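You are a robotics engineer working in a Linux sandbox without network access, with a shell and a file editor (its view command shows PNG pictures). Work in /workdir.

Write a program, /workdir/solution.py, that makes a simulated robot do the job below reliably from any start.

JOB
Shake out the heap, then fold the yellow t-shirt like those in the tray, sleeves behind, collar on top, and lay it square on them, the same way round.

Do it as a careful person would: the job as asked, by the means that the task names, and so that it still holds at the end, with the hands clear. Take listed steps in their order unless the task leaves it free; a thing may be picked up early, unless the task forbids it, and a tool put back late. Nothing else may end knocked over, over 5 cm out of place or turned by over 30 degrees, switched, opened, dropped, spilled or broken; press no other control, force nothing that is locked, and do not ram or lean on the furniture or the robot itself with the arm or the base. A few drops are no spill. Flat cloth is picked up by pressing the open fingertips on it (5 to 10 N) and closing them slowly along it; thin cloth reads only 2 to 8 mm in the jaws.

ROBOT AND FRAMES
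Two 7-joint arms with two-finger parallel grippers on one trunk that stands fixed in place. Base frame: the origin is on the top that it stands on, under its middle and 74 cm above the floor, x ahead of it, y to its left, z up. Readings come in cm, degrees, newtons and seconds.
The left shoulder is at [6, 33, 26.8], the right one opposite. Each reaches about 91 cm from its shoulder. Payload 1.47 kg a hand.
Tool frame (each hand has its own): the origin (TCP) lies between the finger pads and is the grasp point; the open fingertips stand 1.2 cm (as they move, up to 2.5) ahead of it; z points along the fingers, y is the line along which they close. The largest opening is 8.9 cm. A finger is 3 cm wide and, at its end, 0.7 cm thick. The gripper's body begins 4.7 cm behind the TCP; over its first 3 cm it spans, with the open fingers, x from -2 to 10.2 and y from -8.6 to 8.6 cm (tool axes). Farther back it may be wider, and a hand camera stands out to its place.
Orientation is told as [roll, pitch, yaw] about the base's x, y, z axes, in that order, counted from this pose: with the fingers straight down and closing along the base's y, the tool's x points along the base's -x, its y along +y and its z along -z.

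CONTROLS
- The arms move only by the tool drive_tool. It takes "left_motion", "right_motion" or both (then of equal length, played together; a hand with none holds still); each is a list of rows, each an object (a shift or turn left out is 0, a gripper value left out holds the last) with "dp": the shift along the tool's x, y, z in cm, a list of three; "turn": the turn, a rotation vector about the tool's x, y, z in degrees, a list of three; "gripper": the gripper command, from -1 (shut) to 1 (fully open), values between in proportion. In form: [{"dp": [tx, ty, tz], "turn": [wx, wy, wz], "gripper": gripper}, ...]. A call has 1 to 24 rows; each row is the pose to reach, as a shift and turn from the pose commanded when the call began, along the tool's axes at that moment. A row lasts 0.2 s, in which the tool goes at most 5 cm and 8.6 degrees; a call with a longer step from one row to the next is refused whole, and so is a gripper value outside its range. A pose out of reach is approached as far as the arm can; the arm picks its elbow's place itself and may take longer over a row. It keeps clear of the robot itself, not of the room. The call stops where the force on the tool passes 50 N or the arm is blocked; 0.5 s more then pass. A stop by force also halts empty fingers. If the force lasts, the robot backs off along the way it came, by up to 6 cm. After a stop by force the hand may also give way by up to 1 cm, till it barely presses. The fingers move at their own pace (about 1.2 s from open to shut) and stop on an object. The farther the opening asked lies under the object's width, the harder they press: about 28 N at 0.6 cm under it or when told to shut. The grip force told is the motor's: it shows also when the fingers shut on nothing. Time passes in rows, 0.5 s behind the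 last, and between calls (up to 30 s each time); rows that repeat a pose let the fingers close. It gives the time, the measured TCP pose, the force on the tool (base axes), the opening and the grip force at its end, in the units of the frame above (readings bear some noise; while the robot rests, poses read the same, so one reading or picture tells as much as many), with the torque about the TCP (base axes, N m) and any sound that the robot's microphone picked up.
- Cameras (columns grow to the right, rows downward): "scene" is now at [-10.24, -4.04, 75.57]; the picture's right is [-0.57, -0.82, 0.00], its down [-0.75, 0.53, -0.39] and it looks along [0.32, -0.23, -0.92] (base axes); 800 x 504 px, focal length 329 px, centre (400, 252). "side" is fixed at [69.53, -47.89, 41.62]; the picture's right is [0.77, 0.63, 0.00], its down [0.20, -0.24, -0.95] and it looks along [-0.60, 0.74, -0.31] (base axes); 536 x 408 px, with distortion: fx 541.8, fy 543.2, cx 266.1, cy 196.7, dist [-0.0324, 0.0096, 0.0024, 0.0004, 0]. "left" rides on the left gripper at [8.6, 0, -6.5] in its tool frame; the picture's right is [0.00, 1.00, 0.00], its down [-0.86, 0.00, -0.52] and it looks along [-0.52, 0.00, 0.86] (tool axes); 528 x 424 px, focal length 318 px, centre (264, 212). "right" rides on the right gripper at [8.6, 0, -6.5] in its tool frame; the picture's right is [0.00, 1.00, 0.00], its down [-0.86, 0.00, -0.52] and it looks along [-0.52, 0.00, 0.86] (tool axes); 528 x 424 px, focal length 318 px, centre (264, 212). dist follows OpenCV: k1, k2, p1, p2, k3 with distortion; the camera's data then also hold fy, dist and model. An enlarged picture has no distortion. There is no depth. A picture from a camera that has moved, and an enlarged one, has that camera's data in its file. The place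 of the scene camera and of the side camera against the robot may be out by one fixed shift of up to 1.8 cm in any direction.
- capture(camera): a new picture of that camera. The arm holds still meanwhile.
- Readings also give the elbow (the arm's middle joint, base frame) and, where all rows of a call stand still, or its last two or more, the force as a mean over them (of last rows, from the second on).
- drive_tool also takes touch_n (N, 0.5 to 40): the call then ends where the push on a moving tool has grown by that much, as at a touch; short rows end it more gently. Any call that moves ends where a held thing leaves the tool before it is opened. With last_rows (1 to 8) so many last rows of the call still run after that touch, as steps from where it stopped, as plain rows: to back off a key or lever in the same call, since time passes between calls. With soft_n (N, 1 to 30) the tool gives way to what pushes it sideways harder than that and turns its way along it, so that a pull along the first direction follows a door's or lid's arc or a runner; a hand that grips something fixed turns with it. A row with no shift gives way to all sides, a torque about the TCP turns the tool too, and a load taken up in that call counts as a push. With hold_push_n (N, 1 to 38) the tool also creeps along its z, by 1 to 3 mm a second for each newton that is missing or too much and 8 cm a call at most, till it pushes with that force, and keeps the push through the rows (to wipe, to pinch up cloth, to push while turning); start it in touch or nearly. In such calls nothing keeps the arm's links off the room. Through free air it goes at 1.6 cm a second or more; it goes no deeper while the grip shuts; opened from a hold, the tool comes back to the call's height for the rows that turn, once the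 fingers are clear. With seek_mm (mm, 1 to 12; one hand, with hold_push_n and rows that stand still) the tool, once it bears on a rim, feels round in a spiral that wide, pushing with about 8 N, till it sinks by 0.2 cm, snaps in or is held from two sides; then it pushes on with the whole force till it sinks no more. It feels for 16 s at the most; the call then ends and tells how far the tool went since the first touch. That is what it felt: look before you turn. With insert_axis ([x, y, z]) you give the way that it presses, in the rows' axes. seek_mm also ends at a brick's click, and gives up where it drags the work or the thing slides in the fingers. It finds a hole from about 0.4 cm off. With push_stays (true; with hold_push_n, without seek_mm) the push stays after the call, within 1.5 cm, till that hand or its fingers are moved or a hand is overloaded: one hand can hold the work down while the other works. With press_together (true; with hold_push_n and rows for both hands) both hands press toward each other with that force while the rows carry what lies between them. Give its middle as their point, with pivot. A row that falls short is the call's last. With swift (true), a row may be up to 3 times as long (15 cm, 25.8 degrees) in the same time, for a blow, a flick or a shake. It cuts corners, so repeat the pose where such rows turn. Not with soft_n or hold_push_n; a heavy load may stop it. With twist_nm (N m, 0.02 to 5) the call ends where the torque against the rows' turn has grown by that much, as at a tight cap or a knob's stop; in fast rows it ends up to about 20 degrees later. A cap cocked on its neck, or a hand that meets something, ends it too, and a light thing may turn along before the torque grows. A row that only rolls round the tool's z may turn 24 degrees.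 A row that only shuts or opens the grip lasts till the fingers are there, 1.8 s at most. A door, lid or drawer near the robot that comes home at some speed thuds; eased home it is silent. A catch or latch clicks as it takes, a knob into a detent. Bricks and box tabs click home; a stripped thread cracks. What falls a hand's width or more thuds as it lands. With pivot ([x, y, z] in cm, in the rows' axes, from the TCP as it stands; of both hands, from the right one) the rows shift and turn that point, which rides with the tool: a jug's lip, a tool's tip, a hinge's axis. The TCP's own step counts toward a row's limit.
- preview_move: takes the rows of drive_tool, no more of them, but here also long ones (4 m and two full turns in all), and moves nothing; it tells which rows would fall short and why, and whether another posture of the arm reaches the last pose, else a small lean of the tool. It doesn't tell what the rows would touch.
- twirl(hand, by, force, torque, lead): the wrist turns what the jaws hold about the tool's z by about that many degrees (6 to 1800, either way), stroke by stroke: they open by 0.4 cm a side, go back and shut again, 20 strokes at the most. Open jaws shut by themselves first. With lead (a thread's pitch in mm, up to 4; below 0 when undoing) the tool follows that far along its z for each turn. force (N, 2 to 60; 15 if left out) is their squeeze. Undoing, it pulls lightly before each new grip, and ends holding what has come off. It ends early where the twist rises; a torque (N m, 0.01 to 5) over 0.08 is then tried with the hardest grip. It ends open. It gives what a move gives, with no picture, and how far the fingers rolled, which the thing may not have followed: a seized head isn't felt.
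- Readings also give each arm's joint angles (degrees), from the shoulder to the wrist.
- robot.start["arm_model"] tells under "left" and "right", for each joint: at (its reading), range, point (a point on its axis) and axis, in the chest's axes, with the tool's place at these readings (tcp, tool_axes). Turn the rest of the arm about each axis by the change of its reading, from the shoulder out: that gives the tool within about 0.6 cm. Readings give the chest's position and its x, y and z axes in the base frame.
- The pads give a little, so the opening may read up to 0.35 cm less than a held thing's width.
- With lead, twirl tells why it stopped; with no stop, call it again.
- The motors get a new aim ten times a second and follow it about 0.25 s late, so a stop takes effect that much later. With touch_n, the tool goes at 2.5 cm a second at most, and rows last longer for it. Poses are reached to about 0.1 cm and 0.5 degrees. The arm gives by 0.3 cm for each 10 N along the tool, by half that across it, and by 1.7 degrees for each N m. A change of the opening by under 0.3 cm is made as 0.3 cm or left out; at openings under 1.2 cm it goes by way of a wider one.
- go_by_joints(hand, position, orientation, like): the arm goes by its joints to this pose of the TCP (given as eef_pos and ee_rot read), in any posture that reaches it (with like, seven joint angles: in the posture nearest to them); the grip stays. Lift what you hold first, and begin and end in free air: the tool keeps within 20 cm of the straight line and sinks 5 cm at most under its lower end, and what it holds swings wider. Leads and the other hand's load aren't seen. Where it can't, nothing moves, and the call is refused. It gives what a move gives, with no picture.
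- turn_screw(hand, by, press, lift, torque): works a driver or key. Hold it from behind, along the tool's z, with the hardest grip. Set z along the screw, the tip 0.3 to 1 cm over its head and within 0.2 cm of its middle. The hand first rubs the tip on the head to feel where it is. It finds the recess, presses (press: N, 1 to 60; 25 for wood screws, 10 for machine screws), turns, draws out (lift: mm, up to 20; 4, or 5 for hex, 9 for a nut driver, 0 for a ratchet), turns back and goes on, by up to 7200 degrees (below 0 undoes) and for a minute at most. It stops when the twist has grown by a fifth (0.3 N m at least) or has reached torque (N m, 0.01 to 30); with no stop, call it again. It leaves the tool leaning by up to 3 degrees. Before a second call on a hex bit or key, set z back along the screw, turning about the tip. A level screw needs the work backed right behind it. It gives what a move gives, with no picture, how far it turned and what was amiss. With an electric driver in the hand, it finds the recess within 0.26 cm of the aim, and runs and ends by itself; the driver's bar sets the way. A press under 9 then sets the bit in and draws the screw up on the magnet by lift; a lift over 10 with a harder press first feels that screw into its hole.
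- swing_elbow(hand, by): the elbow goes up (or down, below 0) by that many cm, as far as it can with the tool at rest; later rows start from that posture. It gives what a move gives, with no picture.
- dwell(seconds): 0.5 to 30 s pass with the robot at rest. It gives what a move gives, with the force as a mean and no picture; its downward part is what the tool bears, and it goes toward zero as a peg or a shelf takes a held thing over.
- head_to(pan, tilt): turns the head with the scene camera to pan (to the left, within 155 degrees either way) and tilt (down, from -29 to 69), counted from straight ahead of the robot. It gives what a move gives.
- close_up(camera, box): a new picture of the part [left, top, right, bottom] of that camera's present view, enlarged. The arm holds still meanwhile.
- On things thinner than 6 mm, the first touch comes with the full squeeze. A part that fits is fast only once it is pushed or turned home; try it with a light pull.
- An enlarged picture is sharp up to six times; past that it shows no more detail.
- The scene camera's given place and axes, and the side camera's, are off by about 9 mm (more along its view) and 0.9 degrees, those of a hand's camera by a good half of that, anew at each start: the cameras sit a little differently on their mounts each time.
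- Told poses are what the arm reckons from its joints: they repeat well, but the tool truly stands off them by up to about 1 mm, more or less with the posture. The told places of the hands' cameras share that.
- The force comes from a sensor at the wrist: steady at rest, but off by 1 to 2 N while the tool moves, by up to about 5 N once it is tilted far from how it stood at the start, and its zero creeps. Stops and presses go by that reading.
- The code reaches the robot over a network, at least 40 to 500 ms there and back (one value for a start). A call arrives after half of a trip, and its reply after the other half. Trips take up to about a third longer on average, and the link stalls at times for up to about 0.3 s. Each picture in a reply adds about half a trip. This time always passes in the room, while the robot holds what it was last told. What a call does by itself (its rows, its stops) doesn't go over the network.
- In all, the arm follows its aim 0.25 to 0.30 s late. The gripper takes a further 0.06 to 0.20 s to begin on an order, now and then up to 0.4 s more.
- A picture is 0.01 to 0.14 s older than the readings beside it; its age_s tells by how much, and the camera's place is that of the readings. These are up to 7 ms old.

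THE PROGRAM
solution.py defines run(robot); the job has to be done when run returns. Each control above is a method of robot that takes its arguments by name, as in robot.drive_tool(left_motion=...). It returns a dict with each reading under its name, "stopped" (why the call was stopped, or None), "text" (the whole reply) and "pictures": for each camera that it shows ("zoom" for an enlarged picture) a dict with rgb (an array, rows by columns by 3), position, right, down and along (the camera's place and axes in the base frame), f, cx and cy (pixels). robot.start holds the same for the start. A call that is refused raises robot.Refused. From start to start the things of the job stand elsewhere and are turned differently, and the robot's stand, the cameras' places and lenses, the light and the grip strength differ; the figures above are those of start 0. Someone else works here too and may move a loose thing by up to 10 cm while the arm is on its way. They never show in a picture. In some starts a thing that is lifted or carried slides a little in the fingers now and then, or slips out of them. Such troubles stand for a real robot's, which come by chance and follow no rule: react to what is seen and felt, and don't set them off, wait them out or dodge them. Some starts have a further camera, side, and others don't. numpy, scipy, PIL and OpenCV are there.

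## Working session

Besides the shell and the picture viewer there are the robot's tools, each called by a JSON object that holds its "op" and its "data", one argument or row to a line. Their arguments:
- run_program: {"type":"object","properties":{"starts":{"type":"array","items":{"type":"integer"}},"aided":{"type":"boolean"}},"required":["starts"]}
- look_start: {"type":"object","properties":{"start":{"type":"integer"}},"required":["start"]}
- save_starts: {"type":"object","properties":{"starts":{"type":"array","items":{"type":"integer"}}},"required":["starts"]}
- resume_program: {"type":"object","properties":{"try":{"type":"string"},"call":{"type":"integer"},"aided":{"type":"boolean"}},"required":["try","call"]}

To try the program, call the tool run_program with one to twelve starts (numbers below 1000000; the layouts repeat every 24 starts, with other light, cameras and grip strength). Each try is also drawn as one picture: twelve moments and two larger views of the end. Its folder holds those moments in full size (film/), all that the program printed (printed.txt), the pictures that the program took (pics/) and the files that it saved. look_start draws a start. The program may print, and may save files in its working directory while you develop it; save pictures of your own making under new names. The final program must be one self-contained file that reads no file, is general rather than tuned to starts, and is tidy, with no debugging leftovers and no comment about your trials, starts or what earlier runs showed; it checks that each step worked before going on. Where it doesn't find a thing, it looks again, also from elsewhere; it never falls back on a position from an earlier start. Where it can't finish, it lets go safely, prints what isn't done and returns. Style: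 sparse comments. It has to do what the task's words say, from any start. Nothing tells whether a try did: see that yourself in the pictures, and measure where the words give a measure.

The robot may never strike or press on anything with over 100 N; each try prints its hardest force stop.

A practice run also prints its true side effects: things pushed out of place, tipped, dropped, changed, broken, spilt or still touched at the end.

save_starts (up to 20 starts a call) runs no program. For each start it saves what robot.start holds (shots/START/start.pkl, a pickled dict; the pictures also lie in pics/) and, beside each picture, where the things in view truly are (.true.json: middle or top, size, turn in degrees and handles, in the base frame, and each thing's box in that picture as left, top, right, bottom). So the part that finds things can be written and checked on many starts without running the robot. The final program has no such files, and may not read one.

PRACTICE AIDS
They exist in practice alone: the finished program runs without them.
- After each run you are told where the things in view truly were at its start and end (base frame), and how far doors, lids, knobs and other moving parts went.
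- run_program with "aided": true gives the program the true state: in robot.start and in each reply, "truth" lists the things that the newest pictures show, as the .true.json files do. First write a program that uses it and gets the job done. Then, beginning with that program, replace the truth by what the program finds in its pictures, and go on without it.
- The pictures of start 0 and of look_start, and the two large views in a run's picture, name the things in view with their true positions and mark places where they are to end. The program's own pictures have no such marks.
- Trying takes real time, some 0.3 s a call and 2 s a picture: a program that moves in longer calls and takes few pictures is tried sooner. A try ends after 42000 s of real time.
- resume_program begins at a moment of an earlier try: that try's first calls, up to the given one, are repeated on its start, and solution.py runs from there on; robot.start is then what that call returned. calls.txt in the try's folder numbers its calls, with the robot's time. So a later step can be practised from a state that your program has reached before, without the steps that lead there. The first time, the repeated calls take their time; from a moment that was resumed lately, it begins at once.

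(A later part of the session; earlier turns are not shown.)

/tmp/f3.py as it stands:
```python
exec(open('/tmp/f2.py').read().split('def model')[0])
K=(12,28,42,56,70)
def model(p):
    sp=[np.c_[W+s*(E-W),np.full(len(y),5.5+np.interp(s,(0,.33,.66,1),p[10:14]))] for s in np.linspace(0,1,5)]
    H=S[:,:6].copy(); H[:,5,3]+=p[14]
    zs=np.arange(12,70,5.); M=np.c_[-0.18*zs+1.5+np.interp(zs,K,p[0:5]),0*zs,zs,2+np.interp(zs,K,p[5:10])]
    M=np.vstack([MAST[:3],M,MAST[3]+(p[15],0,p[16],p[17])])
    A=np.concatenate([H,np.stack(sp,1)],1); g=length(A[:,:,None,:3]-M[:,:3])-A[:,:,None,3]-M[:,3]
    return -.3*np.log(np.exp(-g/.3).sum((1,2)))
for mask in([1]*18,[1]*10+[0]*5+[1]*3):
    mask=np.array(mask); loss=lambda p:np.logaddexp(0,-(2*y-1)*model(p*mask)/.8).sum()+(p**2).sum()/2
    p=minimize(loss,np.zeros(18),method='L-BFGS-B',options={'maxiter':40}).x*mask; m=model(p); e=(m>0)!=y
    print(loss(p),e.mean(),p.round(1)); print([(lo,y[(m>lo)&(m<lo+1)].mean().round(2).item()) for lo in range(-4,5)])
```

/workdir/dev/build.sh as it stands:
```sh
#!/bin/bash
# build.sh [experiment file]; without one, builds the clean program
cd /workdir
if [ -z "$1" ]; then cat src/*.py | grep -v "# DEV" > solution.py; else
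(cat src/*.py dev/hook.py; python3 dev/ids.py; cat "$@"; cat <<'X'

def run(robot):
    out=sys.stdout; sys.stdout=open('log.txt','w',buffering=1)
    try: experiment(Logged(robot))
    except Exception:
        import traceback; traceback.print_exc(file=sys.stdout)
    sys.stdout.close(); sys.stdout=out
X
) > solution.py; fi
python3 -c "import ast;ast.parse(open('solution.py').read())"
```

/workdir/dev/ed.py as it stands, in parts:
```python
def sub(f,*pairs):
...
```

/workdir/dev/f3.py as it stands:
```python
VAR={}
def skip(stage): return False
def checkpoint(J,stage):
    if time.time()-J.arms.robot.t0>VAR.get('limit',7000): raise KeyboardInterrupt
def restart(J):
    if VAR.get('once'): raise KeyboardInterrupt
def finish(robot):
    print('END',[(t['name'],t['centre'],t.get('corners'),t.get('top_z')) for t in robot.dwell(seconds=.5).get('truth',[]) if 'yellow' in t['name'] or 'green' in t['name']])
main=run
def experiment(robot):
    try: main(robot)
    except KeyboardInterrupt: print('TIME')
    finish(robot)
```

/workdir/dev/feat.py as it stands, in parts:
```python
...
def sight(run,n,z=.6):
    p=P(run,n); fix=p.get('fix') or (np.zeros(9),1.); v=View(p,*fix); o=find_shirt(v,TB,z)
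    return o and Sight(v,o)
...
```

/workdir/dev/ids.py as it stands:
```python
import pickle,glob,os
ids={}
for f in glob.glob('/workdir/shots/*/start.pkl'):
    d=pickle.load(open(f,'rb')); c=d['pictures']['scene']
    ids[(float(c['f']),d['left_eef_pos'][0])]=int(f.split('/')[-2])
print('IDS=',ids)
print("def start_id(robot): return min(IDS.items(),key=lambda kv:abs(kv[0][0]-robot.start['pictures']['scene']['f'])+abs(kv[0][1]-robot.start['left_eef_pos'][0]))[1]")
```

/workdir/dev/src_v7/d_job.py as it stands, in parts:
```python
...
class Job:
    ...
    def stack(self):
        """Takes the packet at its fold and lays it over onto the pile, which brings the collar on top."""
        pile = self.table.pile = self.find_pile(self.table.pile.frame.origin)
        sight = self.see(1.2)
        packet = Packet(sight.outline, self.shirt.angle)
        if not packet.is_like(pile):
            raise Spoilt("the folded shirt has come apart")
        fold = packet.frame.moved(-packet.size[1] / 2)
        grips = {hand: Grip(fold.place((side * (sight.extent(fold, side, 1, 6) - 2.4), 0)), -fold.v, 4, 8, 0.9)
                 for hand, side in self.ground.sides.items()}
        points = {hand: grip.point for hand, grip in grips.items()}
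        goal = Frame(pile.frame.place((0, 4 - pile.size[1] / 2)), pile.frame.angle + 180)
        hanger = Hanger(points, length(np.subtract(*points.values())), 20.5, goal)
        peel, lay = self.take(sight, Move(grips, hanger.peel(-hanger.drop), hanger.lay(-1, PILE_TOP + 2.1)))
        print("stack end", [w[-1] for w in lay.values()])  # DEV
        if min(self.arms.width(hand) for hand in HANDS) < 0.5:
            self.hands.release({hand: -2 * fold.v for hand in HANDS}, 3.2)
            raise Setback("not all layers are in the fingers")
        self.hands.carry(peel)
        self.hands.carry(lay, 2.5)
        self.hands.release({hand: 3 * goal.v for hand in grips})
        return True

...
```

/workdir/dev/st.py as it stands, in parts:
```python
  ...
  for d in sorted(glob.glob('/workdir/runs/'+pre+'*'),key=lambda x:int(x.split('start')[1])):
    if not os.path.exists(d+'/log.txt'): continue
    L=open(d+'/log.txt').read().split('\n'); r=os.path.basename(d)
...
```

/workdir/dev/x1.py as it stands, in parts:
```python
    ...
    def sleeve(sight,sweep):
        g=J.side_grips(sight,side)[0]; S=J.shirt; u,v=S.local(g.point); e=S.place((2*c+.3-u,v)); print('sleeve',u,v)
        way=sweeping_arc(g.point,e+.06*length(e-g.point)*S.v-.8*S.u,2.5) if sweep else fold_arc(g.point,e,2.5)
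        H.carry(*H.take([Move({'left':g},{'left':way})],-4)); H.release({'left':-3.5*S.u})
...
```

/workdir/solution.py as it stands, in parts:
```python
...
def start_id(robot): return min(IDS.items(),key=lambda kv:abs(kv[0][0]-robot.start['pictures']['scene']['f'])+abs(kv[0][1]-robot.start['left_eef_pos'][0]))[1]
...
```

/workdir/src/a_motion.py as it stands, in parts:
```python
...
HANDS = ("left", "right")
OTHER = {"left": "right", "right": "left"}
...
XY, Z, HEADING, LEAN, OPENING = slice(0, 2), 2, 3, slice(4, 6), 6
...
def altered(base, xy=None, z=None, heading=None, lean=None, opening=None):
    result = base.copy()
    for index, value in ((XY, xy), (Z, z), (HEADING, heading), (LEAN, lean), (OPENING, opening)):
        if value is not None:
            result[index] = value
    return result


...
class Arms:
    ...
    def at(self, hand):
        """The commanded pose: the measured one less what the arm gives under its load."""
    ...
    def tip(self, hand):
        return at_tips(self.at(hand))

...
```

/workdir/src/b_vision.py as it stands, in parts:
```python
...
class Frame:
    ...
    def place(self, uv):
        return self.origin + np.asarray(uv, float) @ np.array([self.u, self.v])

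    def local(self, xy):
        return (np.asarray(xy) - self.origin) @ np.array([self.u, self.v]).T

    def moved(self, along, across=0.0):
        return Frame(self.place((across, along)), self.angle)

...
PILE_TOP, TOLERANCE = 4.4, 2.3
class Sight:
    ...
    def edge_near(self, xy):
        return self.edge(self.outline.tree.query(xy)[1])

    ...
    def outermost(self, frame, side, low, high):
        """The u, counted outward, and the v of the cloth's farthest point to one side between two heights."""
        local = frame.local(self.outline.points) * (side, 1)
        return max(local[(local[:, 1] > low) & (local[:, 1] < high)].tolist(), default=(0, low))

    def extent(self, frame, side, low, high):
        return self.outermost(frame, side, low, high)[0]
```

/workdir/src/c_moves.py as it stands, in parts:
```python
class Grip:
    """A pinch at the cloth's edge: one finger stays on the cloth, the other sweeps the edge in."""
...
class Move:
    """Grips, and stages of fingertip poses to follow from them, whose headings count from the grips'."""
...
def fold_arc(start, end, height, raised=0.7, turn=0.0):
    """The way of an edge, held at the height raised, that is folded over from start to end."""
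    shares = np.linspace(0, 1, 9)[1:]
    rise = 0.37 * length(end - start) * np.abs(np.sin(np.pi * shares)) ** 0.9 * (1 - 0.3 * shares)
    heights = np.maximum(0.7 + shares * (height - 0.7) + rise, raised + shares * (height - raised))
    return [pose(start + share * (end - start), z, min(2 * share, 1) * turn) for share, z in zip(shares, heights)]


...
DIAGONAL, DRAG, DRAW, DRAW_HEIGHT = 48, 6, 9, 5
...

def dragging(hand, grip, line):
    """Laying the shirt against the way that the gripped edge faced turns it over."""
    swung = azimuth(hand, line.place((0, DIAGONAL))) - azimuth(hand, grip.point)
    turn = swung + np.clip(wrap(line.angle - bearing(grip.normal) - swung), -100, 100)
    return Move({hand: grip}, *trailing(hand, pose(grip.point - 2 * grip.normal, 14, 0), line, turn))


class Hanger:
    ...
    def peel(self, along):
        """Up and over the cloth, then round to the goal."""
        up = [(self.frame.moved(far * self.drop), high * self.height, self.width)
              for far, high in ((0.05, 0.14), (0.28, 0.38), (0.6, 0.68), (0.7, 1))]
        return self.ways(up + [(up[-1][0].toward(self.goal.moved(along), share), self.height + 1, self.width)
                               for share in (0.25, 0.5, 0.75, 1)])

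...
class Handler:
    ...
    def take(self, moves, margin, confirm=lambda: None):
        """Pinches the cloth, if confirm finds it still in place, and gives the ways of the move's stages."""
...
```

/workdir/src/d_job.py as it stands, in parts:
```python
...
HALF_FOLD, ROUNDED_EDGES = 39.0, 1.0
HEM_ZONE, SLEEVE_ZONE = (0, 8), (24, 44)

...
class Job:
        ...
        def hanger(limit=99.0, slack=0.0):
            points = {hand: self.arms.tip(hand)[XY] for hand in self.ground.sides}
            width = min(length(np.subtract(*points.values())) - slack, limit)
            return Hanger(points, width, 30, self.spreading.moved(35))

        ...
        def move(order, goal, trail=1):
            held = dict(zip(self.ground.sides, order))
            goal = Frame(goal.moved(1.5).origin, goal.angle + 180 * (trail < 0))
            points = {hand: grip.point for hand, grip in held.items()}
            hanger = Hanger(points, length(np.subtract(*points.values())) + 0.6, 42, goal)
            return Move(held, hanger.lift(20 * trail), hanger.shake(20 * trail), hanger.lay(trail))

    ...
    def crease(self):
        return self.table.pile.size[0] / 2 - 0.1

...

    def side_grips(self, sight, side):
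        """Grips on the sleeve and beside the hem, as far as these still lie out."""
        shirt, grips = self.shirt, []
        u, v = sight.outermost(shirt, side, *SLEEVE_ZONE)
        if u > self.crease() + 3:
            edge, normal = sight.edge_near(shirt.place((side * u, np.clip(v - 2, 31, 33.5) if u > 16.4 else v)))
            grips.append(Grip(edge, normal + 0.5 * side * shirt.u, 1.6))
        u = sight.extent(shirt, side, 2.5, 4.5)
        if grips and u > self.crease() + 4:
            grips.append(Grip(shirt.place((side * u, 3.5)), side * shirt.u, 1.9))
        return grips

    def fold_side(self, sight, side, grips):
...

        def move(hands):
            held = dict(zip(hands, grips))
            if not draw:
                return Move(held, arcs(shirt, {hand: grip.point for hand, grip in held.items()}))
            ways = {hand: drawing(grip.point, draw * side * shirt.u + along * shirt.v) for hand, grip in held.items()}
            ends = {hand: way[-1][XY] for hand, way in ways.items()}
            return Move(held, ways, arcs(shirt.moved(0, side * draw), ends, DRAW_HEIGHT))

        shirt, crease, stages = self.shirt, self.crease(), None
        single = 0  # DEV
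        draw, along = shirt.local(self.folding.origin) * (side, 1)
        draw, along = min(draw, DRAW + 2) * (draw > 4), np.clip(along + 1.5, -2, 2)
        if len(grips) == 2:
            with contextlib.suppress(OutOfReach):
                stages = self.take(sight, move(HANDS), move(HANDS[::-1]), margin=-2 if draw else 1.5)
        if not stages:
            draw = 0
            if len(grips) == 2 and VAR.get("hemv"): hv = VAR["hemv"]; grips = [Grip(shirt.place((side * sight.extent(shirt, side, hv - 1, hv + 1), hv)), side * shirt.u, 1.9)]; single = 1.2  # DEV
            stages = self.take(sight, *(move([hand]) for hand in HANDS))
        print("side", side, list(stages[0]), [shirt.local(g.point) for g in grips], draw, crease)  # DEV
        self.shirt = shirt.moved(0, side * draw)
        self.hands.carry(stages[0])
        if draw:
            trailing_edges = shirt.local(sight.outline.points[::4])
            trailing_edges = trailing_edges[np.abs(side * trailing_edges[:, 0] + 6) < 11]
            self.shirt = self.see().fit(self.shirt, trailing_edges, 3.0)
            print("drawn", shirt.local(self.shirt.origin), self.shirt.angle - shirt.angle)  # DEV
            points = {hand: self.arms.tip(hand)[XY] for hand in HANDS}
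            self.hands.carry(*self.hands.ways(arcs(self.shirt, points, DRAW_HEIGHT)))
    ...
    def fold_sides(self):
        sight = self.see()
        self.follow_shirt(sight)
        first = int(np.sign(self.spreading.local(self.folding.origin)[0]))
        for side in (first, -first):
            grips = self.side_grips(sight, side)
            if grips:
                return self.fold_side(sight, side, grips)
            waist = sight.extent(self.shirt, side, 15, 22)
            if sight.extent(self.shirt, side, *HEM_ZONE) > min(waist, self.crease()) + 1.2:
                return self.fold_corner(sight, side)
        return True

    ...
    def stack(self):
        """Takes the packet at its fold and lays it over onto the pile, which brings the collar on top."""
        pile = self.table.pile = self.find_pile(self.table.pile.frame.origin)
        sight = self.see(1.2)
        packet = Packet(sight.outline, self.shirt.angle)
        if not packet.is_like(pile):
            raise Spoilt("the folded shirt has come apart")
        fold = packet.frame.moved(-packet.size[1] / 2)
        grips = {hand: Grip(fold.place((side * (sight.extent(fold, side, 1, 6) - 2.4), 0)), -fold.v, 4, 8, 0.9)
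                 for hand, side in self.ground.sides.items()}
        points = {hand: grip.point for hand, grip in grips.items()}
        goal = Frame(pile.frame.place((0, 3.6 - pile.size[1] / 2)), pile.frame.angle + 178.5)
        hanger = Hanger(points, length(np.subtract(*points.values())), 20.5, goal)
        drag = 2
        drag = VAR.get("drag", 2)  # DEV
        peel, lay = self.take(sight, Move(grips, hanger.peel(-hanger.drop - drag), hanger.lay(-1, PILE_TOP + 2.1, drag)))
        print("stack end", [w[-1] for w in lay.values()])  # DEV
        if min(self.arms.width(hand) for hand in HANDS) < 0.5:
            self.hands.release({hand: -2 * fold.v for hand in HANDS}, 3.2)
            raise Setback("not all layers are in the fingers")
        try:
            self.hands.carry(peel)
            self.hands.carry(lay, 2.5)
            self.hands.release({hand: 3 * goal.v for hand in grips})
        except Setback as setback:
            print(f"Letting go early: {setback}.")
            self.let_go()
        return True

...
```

View /workdir/view/a.jpg

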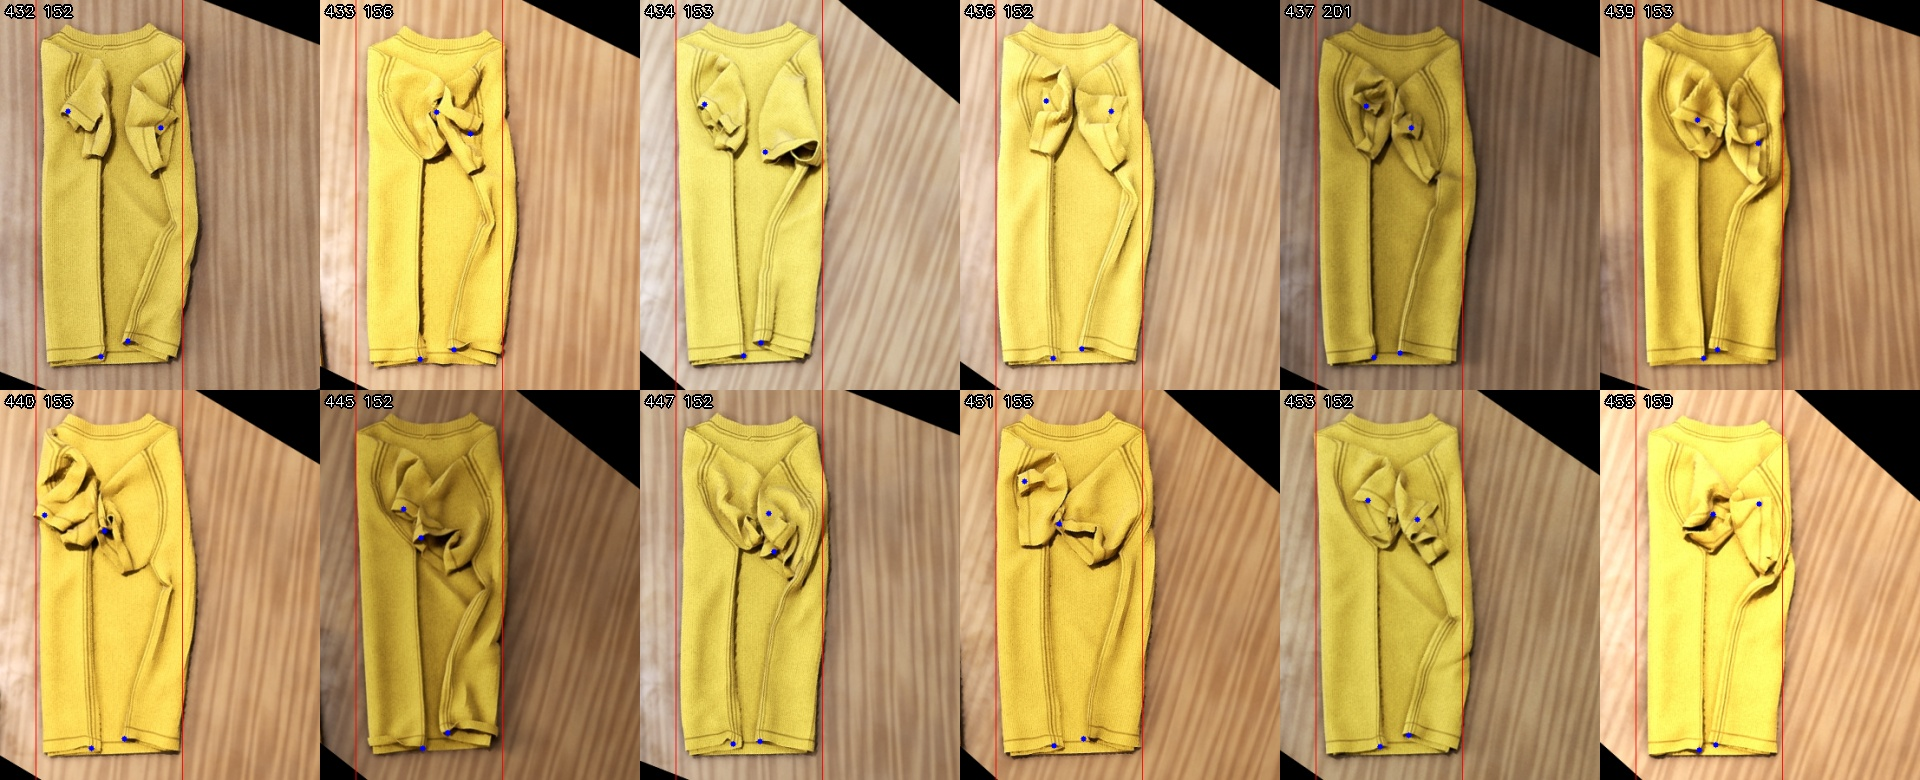

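View /workdir/view/b.jpg

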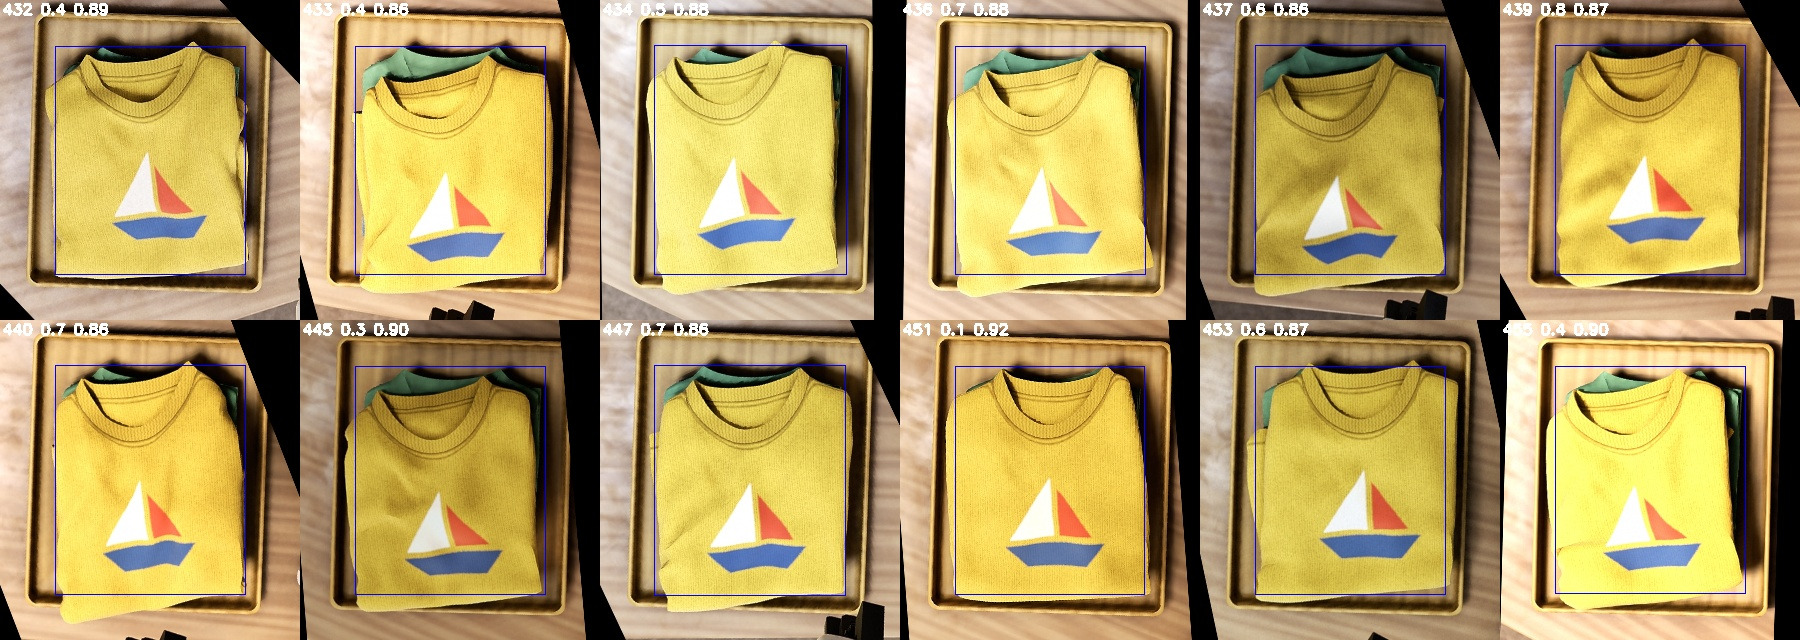

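```bash
cd /workdir && awk '/STAGE stack/{f=1} f' runs/043_start447/log.txt | grep -E -A2 "^#(173|174|18[0-6]) drive|^stack end|^pile" | grep -v "^--\|     T" | cut -c1-170 | tail -24; for r in runs/043* runs/040*; do awk '/^stack end/{f=1} f&&/^     l /{l=$0} f&&/^     r /{r=$0} f&&/preview_move/{print FILENAME, l; print "                          ", r; exit}' $r/log.txt | sed 's/runs\///; s/\/log.txt//; s/\] \[[-0-9., ]*\] 0\.[0-9]* [0-9.]* /] /' ; done | grep -A1 " l \[-" | grep -v "^--" | cut -c1-130
```

```text
pile [-28.5 -23. ] 89.6462995406681 [19.1 23. ]
#169 head_to [] {'pan': 155.0, 'tilt': 69.0} T1880 t 294.5  
#170 capture [] {'camera': 'scene'} T1881 t None  
#173 drive_tool [6] {'swift': True} T1886 t 299.2  
     l [-47.71, 17.95, 13.78] [-7.8, 0.2, -89.6] [-0.2, -0.1, -0.1] 6.16 0.0 [ 150   18   14  112   -3   43 -104]
     r [-47.79, 2.35, 13.99] [-7.7, 18.3, -89.6] [-0.2, -0.1, 0.1] 6.16 0.0 [142  28   8  99 -25  39  75]
stack end [array([-21.1, -31.1,   8.9, 178.1,   0. ,   0. ,   0. ]), array([ -36.9,  -29.2,    8.3, -181.9,  -21. ,   36.4,    0. ])]
#180 drive_tool [14] {} T2107 t 314.2  
     l [-59.89, 14.49, 31.19] [-19.9, -4.7, -73.4] [-0.5, 0.2, -0.3] 0.86 27.7 [157  27  12  74 -13  60 -83]
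     r [-55.33, -0.8, 31.09] [-20.7, 23.5, -73.3] [0.0, -0.2, -0.2] 0.68 23.5 [138  21  17  89 -12  40  48]
#181 drive_tool [13] {} T2215 t 318.7  
     l [-35.42, -8.14, 32.13] [0.0, -0.1, -2.0] [0.5, 0.0, -0.8] 0.83 27.4 [136  22   0  72   0  85 -47]
     r [-19.72, -8.92, 31.74] [8.3, 16.0, -1.9] [-0.8, -0.4, 0.0] 0.68 23.1 [135 -39  -1 142   5  60 -45]
#182 drive_tool [17] {} T2325 t 323.1  
     l [-36.7, -29.27, 8.4] [-34.6, -25.4, -1.5] [2.4, 1.8, 0.7] 0.83 27.0 [147  66 -27  53 -20  55 -42]
     r [-21.08, -31.1, 8.98] [0.2, 0.2, -1.8] [-2.3, 1.1, 2.4] 0.68 23.4 [151 -29  29 166  21  41 -17]
#184 drive_tool [10] {} T2386 t 326.9 stopped in row 10 (left hand): the arm was blocked (arm near the robot's body); the commanded pose is now the measured one 
     l [-36.32, -32.63, 18.06] [-28.8, -0.4, -1.8] [-0.4, 0.0, 2.4] 2.77 0.0 [142  55 -29  57   8  48 -57]
     r [-20.36, -33.89, 16.11] [-5.1, 17.1, -1.6] [0.4, -0.5, -1.0] 2.59 0.1 [155 -62  28 174  39  54 -27]
#185 drive_tool [12] {'swift': True} T2389 t 331.1  
     l [-20.02, 27.01, 34.05] [0.7, -0.7, 13.0] [-0.1, -0.2, -0.3] 3.02 0.0 [151 -42  10 133   7  89  -8]
     r [-19.92, -27.16, 33.77] [0.0, 0.1, -13.0] [-0.1, -0.3, -0.2] 2.88 0.1 [135 -46  20 134  14  90 -17]
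043_start432      l [-40.89, -24.6, 8.94] [-17.0, -6.2, -19.2] [141  56 -15  62   0  50 -66]
                                r [-25.56, -30.61, 9.01] [-3.0, 8.5, -19.4] [160 -22  19 166  16  26   3]
043_start433      l [-28.23, -29.02, 7.79] [-53.6, -32.4, 8.7] [150  55 -26  81 -56  46 -10]
                                r [-12.96, -28.45, 9.05] [-6.8, -5.4, 8.5] [153 -40  12 173  14  55 -36]
043_start434      l [-28.58, -29.31, 7.96] [-59.0, -10.4, 23.4] [150  55 -27  81 -55  45  14]
                                r [-14.35, -25.25, 9.02] [0.4, 0.2, 23.9] [158 -43   2 177   2  46 -46]
043_start436      l [-29.05, -25.17, 8.09] [-59.1, -11.2, 23.3] [159  52 -33  89 -52  44  16]
                                r [-13.54, -20.67, 9.02] [0.6, 0.1, 23.6] [153 -38  -7 174  -7  43 -51]
043_start437      l [-33.3, -30.44, 8.41] [-37.0, -21.0, 4.6] [144  60 -23  62 -27  50 -32]
                                r [-17.12, -30.53, 8.93] [0.4, 0.4, 4.3] [154 -40  26 174  22  45 -26]
043_start439      l [-36.18, -27.35, 8.77] [-22.0, -17.2, -6.0] [140  60 -15  56 -16  58 -49]
                                r [-21.63, -30.62, 8.73] [-18.1, -2.1, 173.9] [ 168  -23   19  165  -17   40 -154]
043_start440      l [-27.53, -28.26, 8.12] [-50.8, -37.9, 3.0] [150  52 -26  85 -58  45 -16]
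                                r [-12.06, -28.89, 9.07] [-6.2, -5.8, 2.8] [158 -44   7 176  10  56 -26]
043_start445      l [-29.36, -26.88, 8.38] [-41.0, -9.2, 19.1] [151  50 -30  84 -28  40 -11]
                                r [-14.66, -23.16, 9.07] [-3.9, 8.3, 19.0] [148 -41   0 176  13  43 -61]
043_start447      l [-36.7, -29.27, 8.4] [-34.6, -25.4, -1.5] [147  66 -27  53 -20  55 -42]
                                r [-21.08, -31.1, 8.98] [0.2, 0.2, -1.8] [151 -29  29 166  21  41 -17]
043_start451      l [-28.64, -25.95, 8.66] [-20.2, -19.6, 18.3] [141  59 -23  57  -8  71 -34]
                                r [-12.79, -21.62, 9.07] [0.1, 0.0, 18.6] [148 -42   2 176   2  46 -51]
043_start453      l [-29.52, -27.22, 7.87] [-55.3, -28.7, 11.9] [154  55 -29  83 -53  46  -6]
                                r [-12.78, -25.38, 9.03] [-8.9, 1.8, 11.4] [155 -42  -6 176   5  51 -44]
043_start455      l [-32.47, -27.85, 8.64] [-42.0, -4.0, 25.4] [149  55 -27  74 -27  46  -3]
                                r [-18.37, -22.44, 8.73] [-1.2, 18.0, 25.7] [155 -33  -8 176  22  31 -76]
040_start360      l [-39.77, -25.16, 9.01] [-17.1, -5.7, -17.8] [139  55 -14  63  -1  49 -66]
                                r [-26.65, -30.54, 8.96] [-8.6, -2.5, 162.2] [ 161  -13   20  156   -8   37 -156]
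040_start366      l [-33.43, -30.33, 8.38] [-39.2, -15.9, 11.5] [146  61 -26  62 -23  49 -26]
                                r [-18.13, -28.5, 9.02] [-5.0, 7.5, 11.2] [159 -38   8 175  20  39 -42]
040_start367      l [-34.9, -27.9, 8.42] [-37.5, -20.8, 4.9] [149  59 -27  66 -24  49 -31]
                                r [-19.9, -27.77, 9.03] [-5.9, 6.8, 4.8] [161 -31   4 172  17  36 -34]
040_start371      l [-28.78, -26.31, 7.91] [-50.6, -38.4, 3.2] [158  54 -33  87 -51  44 -18]
                                r [-14.22, -27.16, 8.98] [-8.6, 0.9, 2.4] [147 -41  13 175  22  51 -40]
040_start375      l [-36.4, -28.96, 8.46] [-35.6, -24.3, -0.2] [146  64 -24  57 -24  54 -38]
                                r [-21.39, -30.41, 9.07] [0.0, 0.1, -0.2] [156 -26  21 166  14  40 -16]
040_start376      l [-31.92, -25.81, 8.34] [-31.7, -29.6, -8.6] [146  50 -19  80 -37  46 -38]
                                r [-17.46, -29.26, 9.05] [0.1, -0.3, -9.2] [146 -39  31 172  26  46 -18]
040_start379      l [-28.63, -25.44, 8.4] [-30.9, -30.4, 20.0] [142  63 -17  52 -27  77 -28]
                                r [-13.4, -21.21, 8.97] [0.0, 0.0, 20.0] [147 -39   2 175   2  44 -53]
040_start381      l [-28.7, -26.71, 7.93] [-55.9, -26.9, 13.0] [155  53 -30  86 -54  45  -3]
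                                r [-13.79, -25.34, 9.03] [-0.1, 0.4, 12.8] [156 -45   4 178   4  47 -37]
```

```bash
cd /workdir && cp dev/src_v7/c_moves.py src/c_moves.py && python3 - <<'E'
exec(open('dev/ed.py').read())
sub('d',('    def side_grips(','        def move(hands):'),'''    def sleeve_grip(self, sight, side):
        """The grip on the sleeve, if that still lies out."""
        shirt = self.shirt
        u, v = sight.outermost(shirt, side, *SLEEVE_ZONE)
        if u < self.crease() + 3:
            return None
        edge, normal = sight.edge_near(shirt.place((side * u, np.clip(v - 2, 31, 33.5) if u > 16.4 else v)))
        return Grip(edge, normal + 0.5 * side * shirt.u, 1.6)

    def seam_grip(self, sight, side, v):
        """The grip on the side seam at this height, if it still lies out there."""
        u = sight.extent(self.shirt, side, v - 1, v + 1)
        return Grip(self.shirt.place((side * u, v)), side * self.shirt.u, 1.9) if u > self.crease() + 4 else None

    def fold_side(self, sight, side, sleeve):
        """Folds with both hands if they reach, else with the nearer one: the middle of the seam, then the sleeve."""
        def arcs(shirt, points, raised=0.7):
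            ways = {}
            for hand, point in points.items():
                u, v = shirt.local(point)
                on_sleeve = v > SLEEVE_ZONE[0]
                overlap = raised / 10 + (-0.4 if on_sleeve else 1.6)
                end = shirt.place((side * (2 * self.crease() - overlap) - u, v + 1.5 * (on_sleeve and len(points) == 1)))
                ways[hand] = fold_arc(point, end, 2.5 if on_sleeve else 1.9, raised)
            return ways

''',
'''        def move(hands):
            held = dict(zip(hands, grips))
            if not draw:''','''        def move(held):
            if not draw:''',
('        shirt, crease, stages = self.shirt','        self.shirt = shirt.moved(0, side * draw)'),'''        shirt, corner, stages = self.shirt, self.seam_grip(sight, side, 3.5), None
        draw, along = shirt.local(self.folding.origin) * (side, 1)
        draw, along = min(draw, DRAW + 2) * (draw > 4), np.clip(along + 1.5, -2, 2)
        if corner:
            with contextlib.suppress(OutOfReach):
                stages = self.take(sight, *(move({hand: sleeve, OTHER[hand]: corner}) for hand in HANDS),
                                   margin=-2 if draw else 1.5)
        if not stages:
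            draw, grip = 0, self.seam_grip(sight, side, WAIST) or sleeve
            stages = self.take(sight, *(move({hand: grip}) for hand in HANDS))
        print("side", side, list(stages[0]), draw, shirt.local(self.arms.tip(list(stages[0])[0])[XY]))  # DEV
''',
'''            grips = self.side_grips(sight, side)
            if grips:
                return self.fold_side(sight, side, grips)
''','''            sleeve = self.sleeve_grip(sight, side)
            if sleeve:
                return self.fold_side(sight, side, sleeve)
''',
'HEM_ZONE, SLEEVE_ZONE = (0, 8), (24, 44)','HEM_ZONE, WAIST, SLEEVE_ZONE = (0, 8), 16, (24, 44)',
'pile.frame.angle + 178.5','pile.frame.angle + 180',
('        drag = 2\n','        print("stack end"'),'''        peel, lay = self.take(sight, Move(grips, hanger.peel(-hanger.drop), hanger.lay(-1, PILE_TOP + 2.1)))
        lay = {hand: [unwound(at, pile.frame.v) for at in way] for hand, way in lay.items()}
''')
sub('c','''def dragging(hand''','''def unwound(at, trail):
    """Shifts a pose along the trailing cloth by the length that its lean winds round the fingertips."""
    return altered(at, xy=at[XY] + 1.15 * np.radians(at[LEAN] @ trail) * trail)


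def dragging(hand''')
E
cat > dev/_v.py <<'E'
VAR.update(limit=6500,once=1)
_ex=experiment
def experiment(robot):
    global WAIST
    i=[456,457,458,460,461,463,464,469,471,475,477,479].index(start_id(robot)); WAIST=(15,18,21)[i%3]; print(VAR,WAIST); _ex(robot)
E
python3 dev/mock.py 2>&1 | grep -v "^take\|^fit" | tail -22 | cut -c1-200
```

```text
side -1 ['right', 'left'] 9.002449245079044 [-22.   34.1]
drawn [-9.  0.] 0.004767224995561037
STAGE fold_sides
widths [0.7]
side 1 ['left'] 0 [14. 16.]
STAGE fold_sides
STAGE fold_in_half
packet [-39.79   9.78] 174.01876106576117 [19.2 43.8] 0.9788233290188583 5.329070518200751e-15
widths [0.7, 0.7]
STAGE fold_in_half
packet [-50.23  10.88] 174.01866182450925 [19.2 22.8] 0.9593220612298654 7.105427357601002e-15
STAGE stack
pile [-28.13 -20.11] 85.78573378708958 [18.82 22.59]
packet [-50.23  10.88] 174.01866182450925 [19.2 22.8] 0.9593220612298654 7.105427357601002e-15
widths [0.7, 0.7]
stack end [array([-21.13, -28.29,   8.9 , 175.79,   9.  ,   0.  ,   0.  ]), array([ -36.41,  -25.8 ,    8.64, -184.21,  -14.  ,   24.25,    0.  ])]
STAGE pat_down
STAGE inspect
edges [ 0.33 -0.24  0.26 -0.29] 0.10854588728686565 [19.41 22.07] 0.9445926225064397
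packet [-28.15 -20.14] 85.89427967437645 [19.41 22.07] 0.9445926225064397 0.23982380139335469
The shirt is folded and lies on the pile.
2.903733015060425
```

{"op": "save_starts", "data": {
  "starts": [456,457,458,460,461,463,464,469,471,475,477,479]
}}

```text
shots/456: start.pkl, pics/000_scene.true.json, pics/000_right.true.json, pics/000_left.true.json, pics/000_side.true.json
shots/457: start.pkl, pics/000_scene.true.json, pics/000_right.true.json, pics/000_left.true.json, pics/000_side.true.json
shots/458: start.pkl, pics/000_scene.true.json, pics/000_right.true.json, pics/000_left.true.json, pics/000_side.true.json
shots/460: start.pkl, pics/000_scene.true.json, pics/000_right.true.json, pics/000_left.true.json, pics/000_side.true.json
shots/461: start.pkl, pics/000_scene.true.json, pics/000_right.true.json, pics/000_left.true.json, pics/000_side.true.json
shots/463: start.pkl, pics/000_scene.true.json, pics/000_right.true.json, pics/000_left.true.json, pics/000_side.true.json
shots/464: start.pkl, pics/000_scene.true.json, pics/000_right.true.json, pics/000_left.true.json, pics/000_side.true.json
shots/469: start.pkl, pics/000_scene.true.json, pics/000_right.true.json, pics/000_left.true.json, pics/000_side.true.json
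shots/471: start.pkl, pics/000_scene.true.json, pics/000_right.true.json, pics/000_left.true.json, pics/000_side.true.json
shots/475: start.pkl, pics/000_scene.true.json, pics/000_right.true.json, pics/000_left.true.json, pics/000_side.true.json
shots/477: start.pkl, pics/000_scene.true.json, pics/000_right.true.json, pics/000_left.true.json, pics/000_side.true.json
shots/479: start.pkl, pics/000_scene.true.json, pics/000_right.true.json, pics/000_left.true.json, pics/000_side.true.json
```

```bash
cd /workdir && dev/build.sh dev/f3.py dev/_v.py
```

```text
(no output)
```

{"op": "run_program", "data": {
  "starts": [456,457,458,460,461,463,464,469,471,475,477,479],
  "aided": true
}}

```text
start 456: the program ran to its end; ended at 318 s after 230 calls; force stops 0; side effects: none; picture: runs/045_start456/film.png
truly, at the start (base frame, cm): yellow t-shirt middle [9.1, -15.7, 3.2], its own corners (two of the hem, then the upper outer ends) [[9.5, -23.6, 0.1], [8.6, -16.4, 0.1], [18.9, -10.8, 0.1], [1.4, -21.2, 0.1]], the middle of its top edge [11.3, -7.3, 0.5], 20% lying open
truly, at the end (base frame, cm): yellow t-shirt middle [-54.5, -24.1, 2.0], its own corners (two of the hem, then the upper outer ends) [[-52.3, -13.9, 0.2], [-55.2, -16.6, 0.2], [-56.5, -26.0, 2.9], [-42.4, -12.9, 0.8]], the middle of its top edge [-55.9, -19.6, 0.2], 26% lying open; folded green t-shirt middle [-31.0, -20.8, 3.6], turned -18.0 degrees; folded blue t-shirt middle [-31.6, -21.0, 1.5], turned -21.0 degrees; clothes tray middle [-31.4, -21.0, 1.3], turned -110.0 degrees

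start 457: the program ran to its end; ended at 277 s after 204 calls; force stops 0; side effects: none; picture: runs/045_start457/film.png
truly, at the start (base frame, cm): yellow t-shirt middle [14.1, -15.7, 3.2], its own corners (two of the hem, then the upper outer ends) [[14.5, -23.6, 0.1], [13.6, -16.4, 0.1], [23.9, -10.8, 0.1], [6.4, -21.2, 0.1]], the middle of its top edge [16.3, -7.3, 0.5], 20% lying open
truly, at the end (base frame, cm): yellow t-shirt middle [-21.2, -25.1, 5.9], its own corners (two of the hem, then the upper outer ends) [[-28.2, -17.9, 5.0], [-19.3, -14.1, 5.5], [-18.7, -19.7, 5.6], [-20.3, -27.7, 5.2]], the middle of its top edge [-22.8, -12.9, 4.8], 26% lying open; folded green t-shirt middle [-21.3, -22.2, 3.6], turned 9.0 degrees; folded blue t-shirt middle [-22.2, -22.2, 1.5], turned 6.0 degrees; clothes tray middle [-21.5, -22.5, 1.3], turned -82.0 degrees

start 458: the program ran to its end; ended at 326 s after 217 calls; force stops 0; side effects: none; picture: runs/045_start458/film.png
truly, at the start (base frame, cm): yellow t-shirt middle [14.1, -15.7, 3.2], its own corners (two of the hem, then the upper outer ends) [[14.5, -23.6, 0.1], [13.6, -16.4, 0.1], [23.9, -10.8, 0.1], [6.4, -21.2, 0.1]], the middle of its top edge [16.3, -7.3, 0.5], 20% lying open
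truly, at the end (base frame, cm): yellow t-shirt middle [-22.1, -22.6, 6.1], its own corners (two of the hem, then the upper outer ends) [[-31.9, -14.8, 6.2], [-23.4, -13.0, 5.0], [-20.2, -18.7, 5.7], [-30.7, -32.2, 5.7]], the middle of its top edge [-26.0, -14.3, 5.2], 26% lying open; folded green t-shirt middle [-24.1, -21.2, 3.6], turned 25.0 degrees; folded blue t-shirt middle [-24.2, -21.6, 1.5], turned 22.0 degrees; clothes tray middle [-24.3, -21.6, 1.3], turned -66.0 degrees

start 460: the program ran to its end; ended at 256 s after 167 calls; force stops 0; side effects: none; picture: runs/045_start460/film.png
truly, at the start (base frame, cm): yellow t-shirt middle [14.1, -15.7, 3.2], its own corners (two of the hem, then the upper outer ends) [[14.5, -23.6, 0.1], [13.6, -16.4, 0.1], [23.9, -10.8, 0.1], [6.4, -21.2, 0.1]], the middle of its top edge [16.3, -7.3, 0.5], 20% lying open
truly, at the end (base frame, cm): yellow t-shirt middle [-59.0, 6.9, 1.3], its own corners (two of the hem, then the upper outer ends) [[-71.4, 6.6, 1.1], [-68.6, 0.5, 0.3], [-59.4, 1.5, 1.1], [-64.2, 13.7, 2.0]], the middle of its top edge [-68.7, 2.0, 0.2], 30% lying open; folded green t-shirt middle [-23.9, -16.8, 3.6], turned 24.0 degrees; folded blue t-shirt middle [-24.1, -17.1, 1.5], turned 22.0 degrees; clothes tray middle [-24.1, -17.2, 1.3], turned -67.0 degrees

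start 461: the program ran to its end; ended at 242 s after 166 calls; force stops 0; side effects: none; picture: runs/045_start461/film.png
truly, at the start (base frame, cm): yellow t-shirt middle [14.1, -15.7, 3.2], its own corners (two of the hem, then the upper outer ends) [[14.5, -23.6, 0.1], [13.6, -16.4, 0.1], [23.9, -10.8, 0.1], [6.4, -21.2, 0.1]], the middle of its top edge [16.3, -7.3, 0.5], 20% lying open
truly, at the end (base frame, cm): yellow t-shirt middle [-56.4, 6.3, 1.5], its own corners (two of the hem, then the upper outer ends) [[-69.0, 8.5, 0.7], [-66.6, 2.9, 0.4], [-55.4, 5.9, 1.4], [-58.7, 12.4, 0.9]], the middle of its top edge [-66.5, 5.1, 0.2], 27% lying open; folded green t-shirt middle [-25.6, -23.4, 3.6], turned 5.0 degrees; folded blue t-shirt middle [-26.2, -23.4, 1.5], turned 3.0 degrees; clothes tray middle [-25.9, -23.7, 1.3], turned -86.0 degrees

start 463: the program ran to its end; ended at 285 s after 220 calls; force stops 0; side effects: none; picture: runs/045_start463/film.png
truly, at the start (base frame, cm): yellow t-shirt middle [14.1, -15.7, 3.2], its own corners (two of the hem, then the upper outer ends) [[14.5, -23.6, 0.1], [13.6, -16.4, 0.1], [23.9, -10.8, 0.1], [6.4, -21.2, 0.1]], the middle of its top edge [16.3, -7.3, 0.5], 20% lying open
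truly, at the end (base frame, cm): yellow t-shirt middle [-42.6, 11.9, 0.8], its own corners (two of the hem, then the upper outer ends) [[-22.5, 17.4, 1.1], [-22.1, 5.0, 1.8], [-51.2, 14.9, 1.3], [-44.0, 23.4, 0.1]], the middle of its top edge [-62.5, 14.6, 0.3], 53% lying open; folded green t-shirt middle [-28.1, -21.4, 3.6], turned -5.0 degrees; folded blue t-shirt middle [-28.0, -21.5, 1.5], turned -8.0 degrees; clothes tray middle [-28.5, -21.6, 1.3], turned -97.0 degrees

start 464: the program ran to its end; ended at 341 s after 203 calls; force stops 0; side effects: none; picture: runs/045_start464/film.png
truly, at the start (base frame, cm): yellow t-shirt middle [14.1, -15.7, 3.2], its own corners (two of the hem, then the upper outer ends) [[14.5, -23.6, 0.1], [13.6, -16.4, 0.1], [23.9, -10.8, 0.1], [6.4, -21.2, 0.1]], the middle of its top edge [16.3, -7.3, 0.5], 20% lying open
truly, at the end (base frame, cm): yellow t-shirt middle [-19.4, -26.0, 6.0], its own corners (two of the hem, then the upper outer ends) [[-24.0, -18.7, 5.0], [-16.9, -16.7, 5.0], [-14.2, -21.3, 6.4], [-23.8, -24.6, 6.2]], the middle of its top edge [-20.9, -13.9, 4.8], 27% lying open; folded green t-shirt middle [-19.6, -21.9, 3.6], turned 3.0 degrees; folded blue t-shirt middle [-20.1, -21.9, 1.5], turned 1.0 degrees; clothes tray middle [-19.9, -22.2, 1.3], turned -88.0 degrees

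start 469: the program ran to its end; ended at 302 s after 206 calls; force stops 0; side effects: none; picture: runs/045_start469/film.png
truly, at the start (base frame, cm): yellow t-shirt middle [14.1, -15.7, 3.2], its own corners (two of the hem, then the upper outer ends) [[14.5, -23.6, 0.1], [13.6, -16.4, 0.1], [23.9, -10.8, 0.1], [6.4, -21.2, 0.1]], the middle of its top edge [16.3, -7.3, 0.5], 20% lying open
truly, at the end (base frame, cm): yellow t-shirt middle [-23.8, -20.8, 6.0], its own corners (two of the hem, then the upper outer ends) [[-30.9, -14.3, 5.0], [-23.3, -12.4, 5.2], [-20.2, -16.3, 5.6], [-23.8, -26.6, 5.5]], the middle of its top edge [-26.9, -7.8, 4.8], 26% lying open; folded green t-shirt middle [-24.4, -18.6, 3.6], turned 20.0 degrees; folded blue t-shirt middle [-24.9, -18.8, 1.5], turned 18.0 degrees; clothes tray middle [-24.6, -18.9, 1.3], turned -71.0 degrees

start 471: the program ran to its end; ended at 356 s after 239 calls; force stops 0; side effects: none; picture: runs/045_start471/film.png
truly, at the start (base frame, cm): yellow t-shirt middle [14.1, -15.7, 3.2], its own corners (two of the hem, then the upper outer ends) [[14.5, -23.6, 0.1], [13.6, -16.4, 0.1], [23.9, -10.8, 0.1], [6.4, -21.2, 0.1]], the middle of its top edge [16.3, -7.3, 0.5], 20% lying open
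truly, at the end (base frame, cm): yellow t-shirt middle [-28.5, -26.1, 6.1], its own corners (two of the hem, then the upper outer ends) [[-32.4, -17.4, 5.6], [-26.6, -17.3, 5.2], [-24.1, -20.8, 6.3], [-35.4, -31.2, 8.0]], the middle of its top edge [-28.5, -14.5, 4.9], 25% lying open; folded green t-shirt middle [-28.6, -23.0, 3.6], turned -1.0 degrees; folded blue t-shirt middle [-28.7, -23.1, 1.5], turned -4.0 degrees; clothes tray middle [-28.9, -23.2, 1.3], turned -92.0 degrees

start 475: the program ran to its end; ended at 320 s after 206 calls; force stops 0; side effects: none; picture: runs/045_start475/film.png
truly, at the start (base frame, cm): yellow t-shirt middle [19.1, -15.7, 3.2], its own corners (two of the hem, then the upper outer ends) [[19.5, -23.6, 0.1], [18.6, -16.4, 0.1], [28.9, -10.8, 0.1], [11.4, -21.2, 0.1]], the middle of its top edge [21.3, -7.3, 0.5], 20% lying open
truly, at the end (base frame, cm): yellow t-shirt middle [-21.9, -18.3, 6.0], its own corners (two of the hem, then the upper outer ends) [[-29.8, -12.4, 5.0], [-21.1, -8.4, 5.4], [-18.9, -10.9, 6.7], [-20.0, -17.5, 6.5]], the middle of its top edge [-25.7, -7.3, 4.8], 28% lying open; folded green t-shirt middle [-22.9, -16.7, 3.6], turned 19.0 degrees; folded blue t-shirt middle [-23.4, -16.9, 1.5], turned 17.0 degrees; clothes tray middle [-23.1, -17.1, 1.3], turned -72.0 degrees

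start 477: the program ran to its end; ended at 297 s after 207 calls; force stops 0; side effects: none; picture: runs/045_start477/film.png
truly, at the start (base frame, cm): yellow t-shirt middle [14.1, -15.7, 3.2], its own corners (two of the hem, then the upper outer ends) [[14.5, -23.6, 0.1], [13.6, -16.4, 0.1], [23.9, -10.8, 0.1], [6.4, -21.2, 0.1]], the middle of its top edge [16.3, -7.3, 0.5], 20% lying open
truly, at the end (base frame, cm): yellow t-shirt middle [-21.8, -21.4, 6.1], its own corners (two of the hem, then the upper outer ends) [[-28.9, -15.7, 5.3], [-20.3, -12.3, 4.9], [-19.5, -17.4, 5.7], [-24.7, -25.6, 5.6]], the middle of its top edge [-23.6, -8.7, 4.8], 28% lying open; folded green t-shirt middle [-22.2, -19.8, 3.6], turned 12.0 degrees; folded blue t-shirt middle [-23.1, -19.9, 1.5], turned 10.0 degrees; clothes tray middle [-22.4, -20.2, 1.3], turned -79.0 degrees

start 479: the program ran to its end; ended at 310 s after 219 calls; force stops 0; side effects: none; picture: runs/045_start479/film.png
truly, at the start (base frame, cm): yellow t-shirt middle [14.1, -15.7, 3.2], its own corners (two of the hem, then the upper outer ends) [[14.5, -23.6, 0.1], [13.6, -16.4, 0.1], [23.9, -10.8, 0.1], [6.4, -21.2, 0.1]], the middle of its top edge [16.3, -7.3, 0.5], 20% lying open
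truly, at the end (base frame, cm): yellow t-shirt middle [-27.7, -21.4, 6.0], its own corners (two of the hem, then the upper outer ends) [[-37.1, -16.7, 5.3], [-28.7, -11.1, 5.6], [-29.4, -18.5, 5.2], [-31.2, -25.7, 5.5]], the middle of its top edge [-31.8, -10.6, 4.9], 28% lying open; folded green t-shirt middle [-28.8, -19.2, 3.6], turned 27.0 degrees; folded blue t-shirt middle [-28.7, -19.6, 1.5], turned 24.0 degrees; clothes tray middle [-28.9, -19.6, 1.3], turned -65.0 degrees
```

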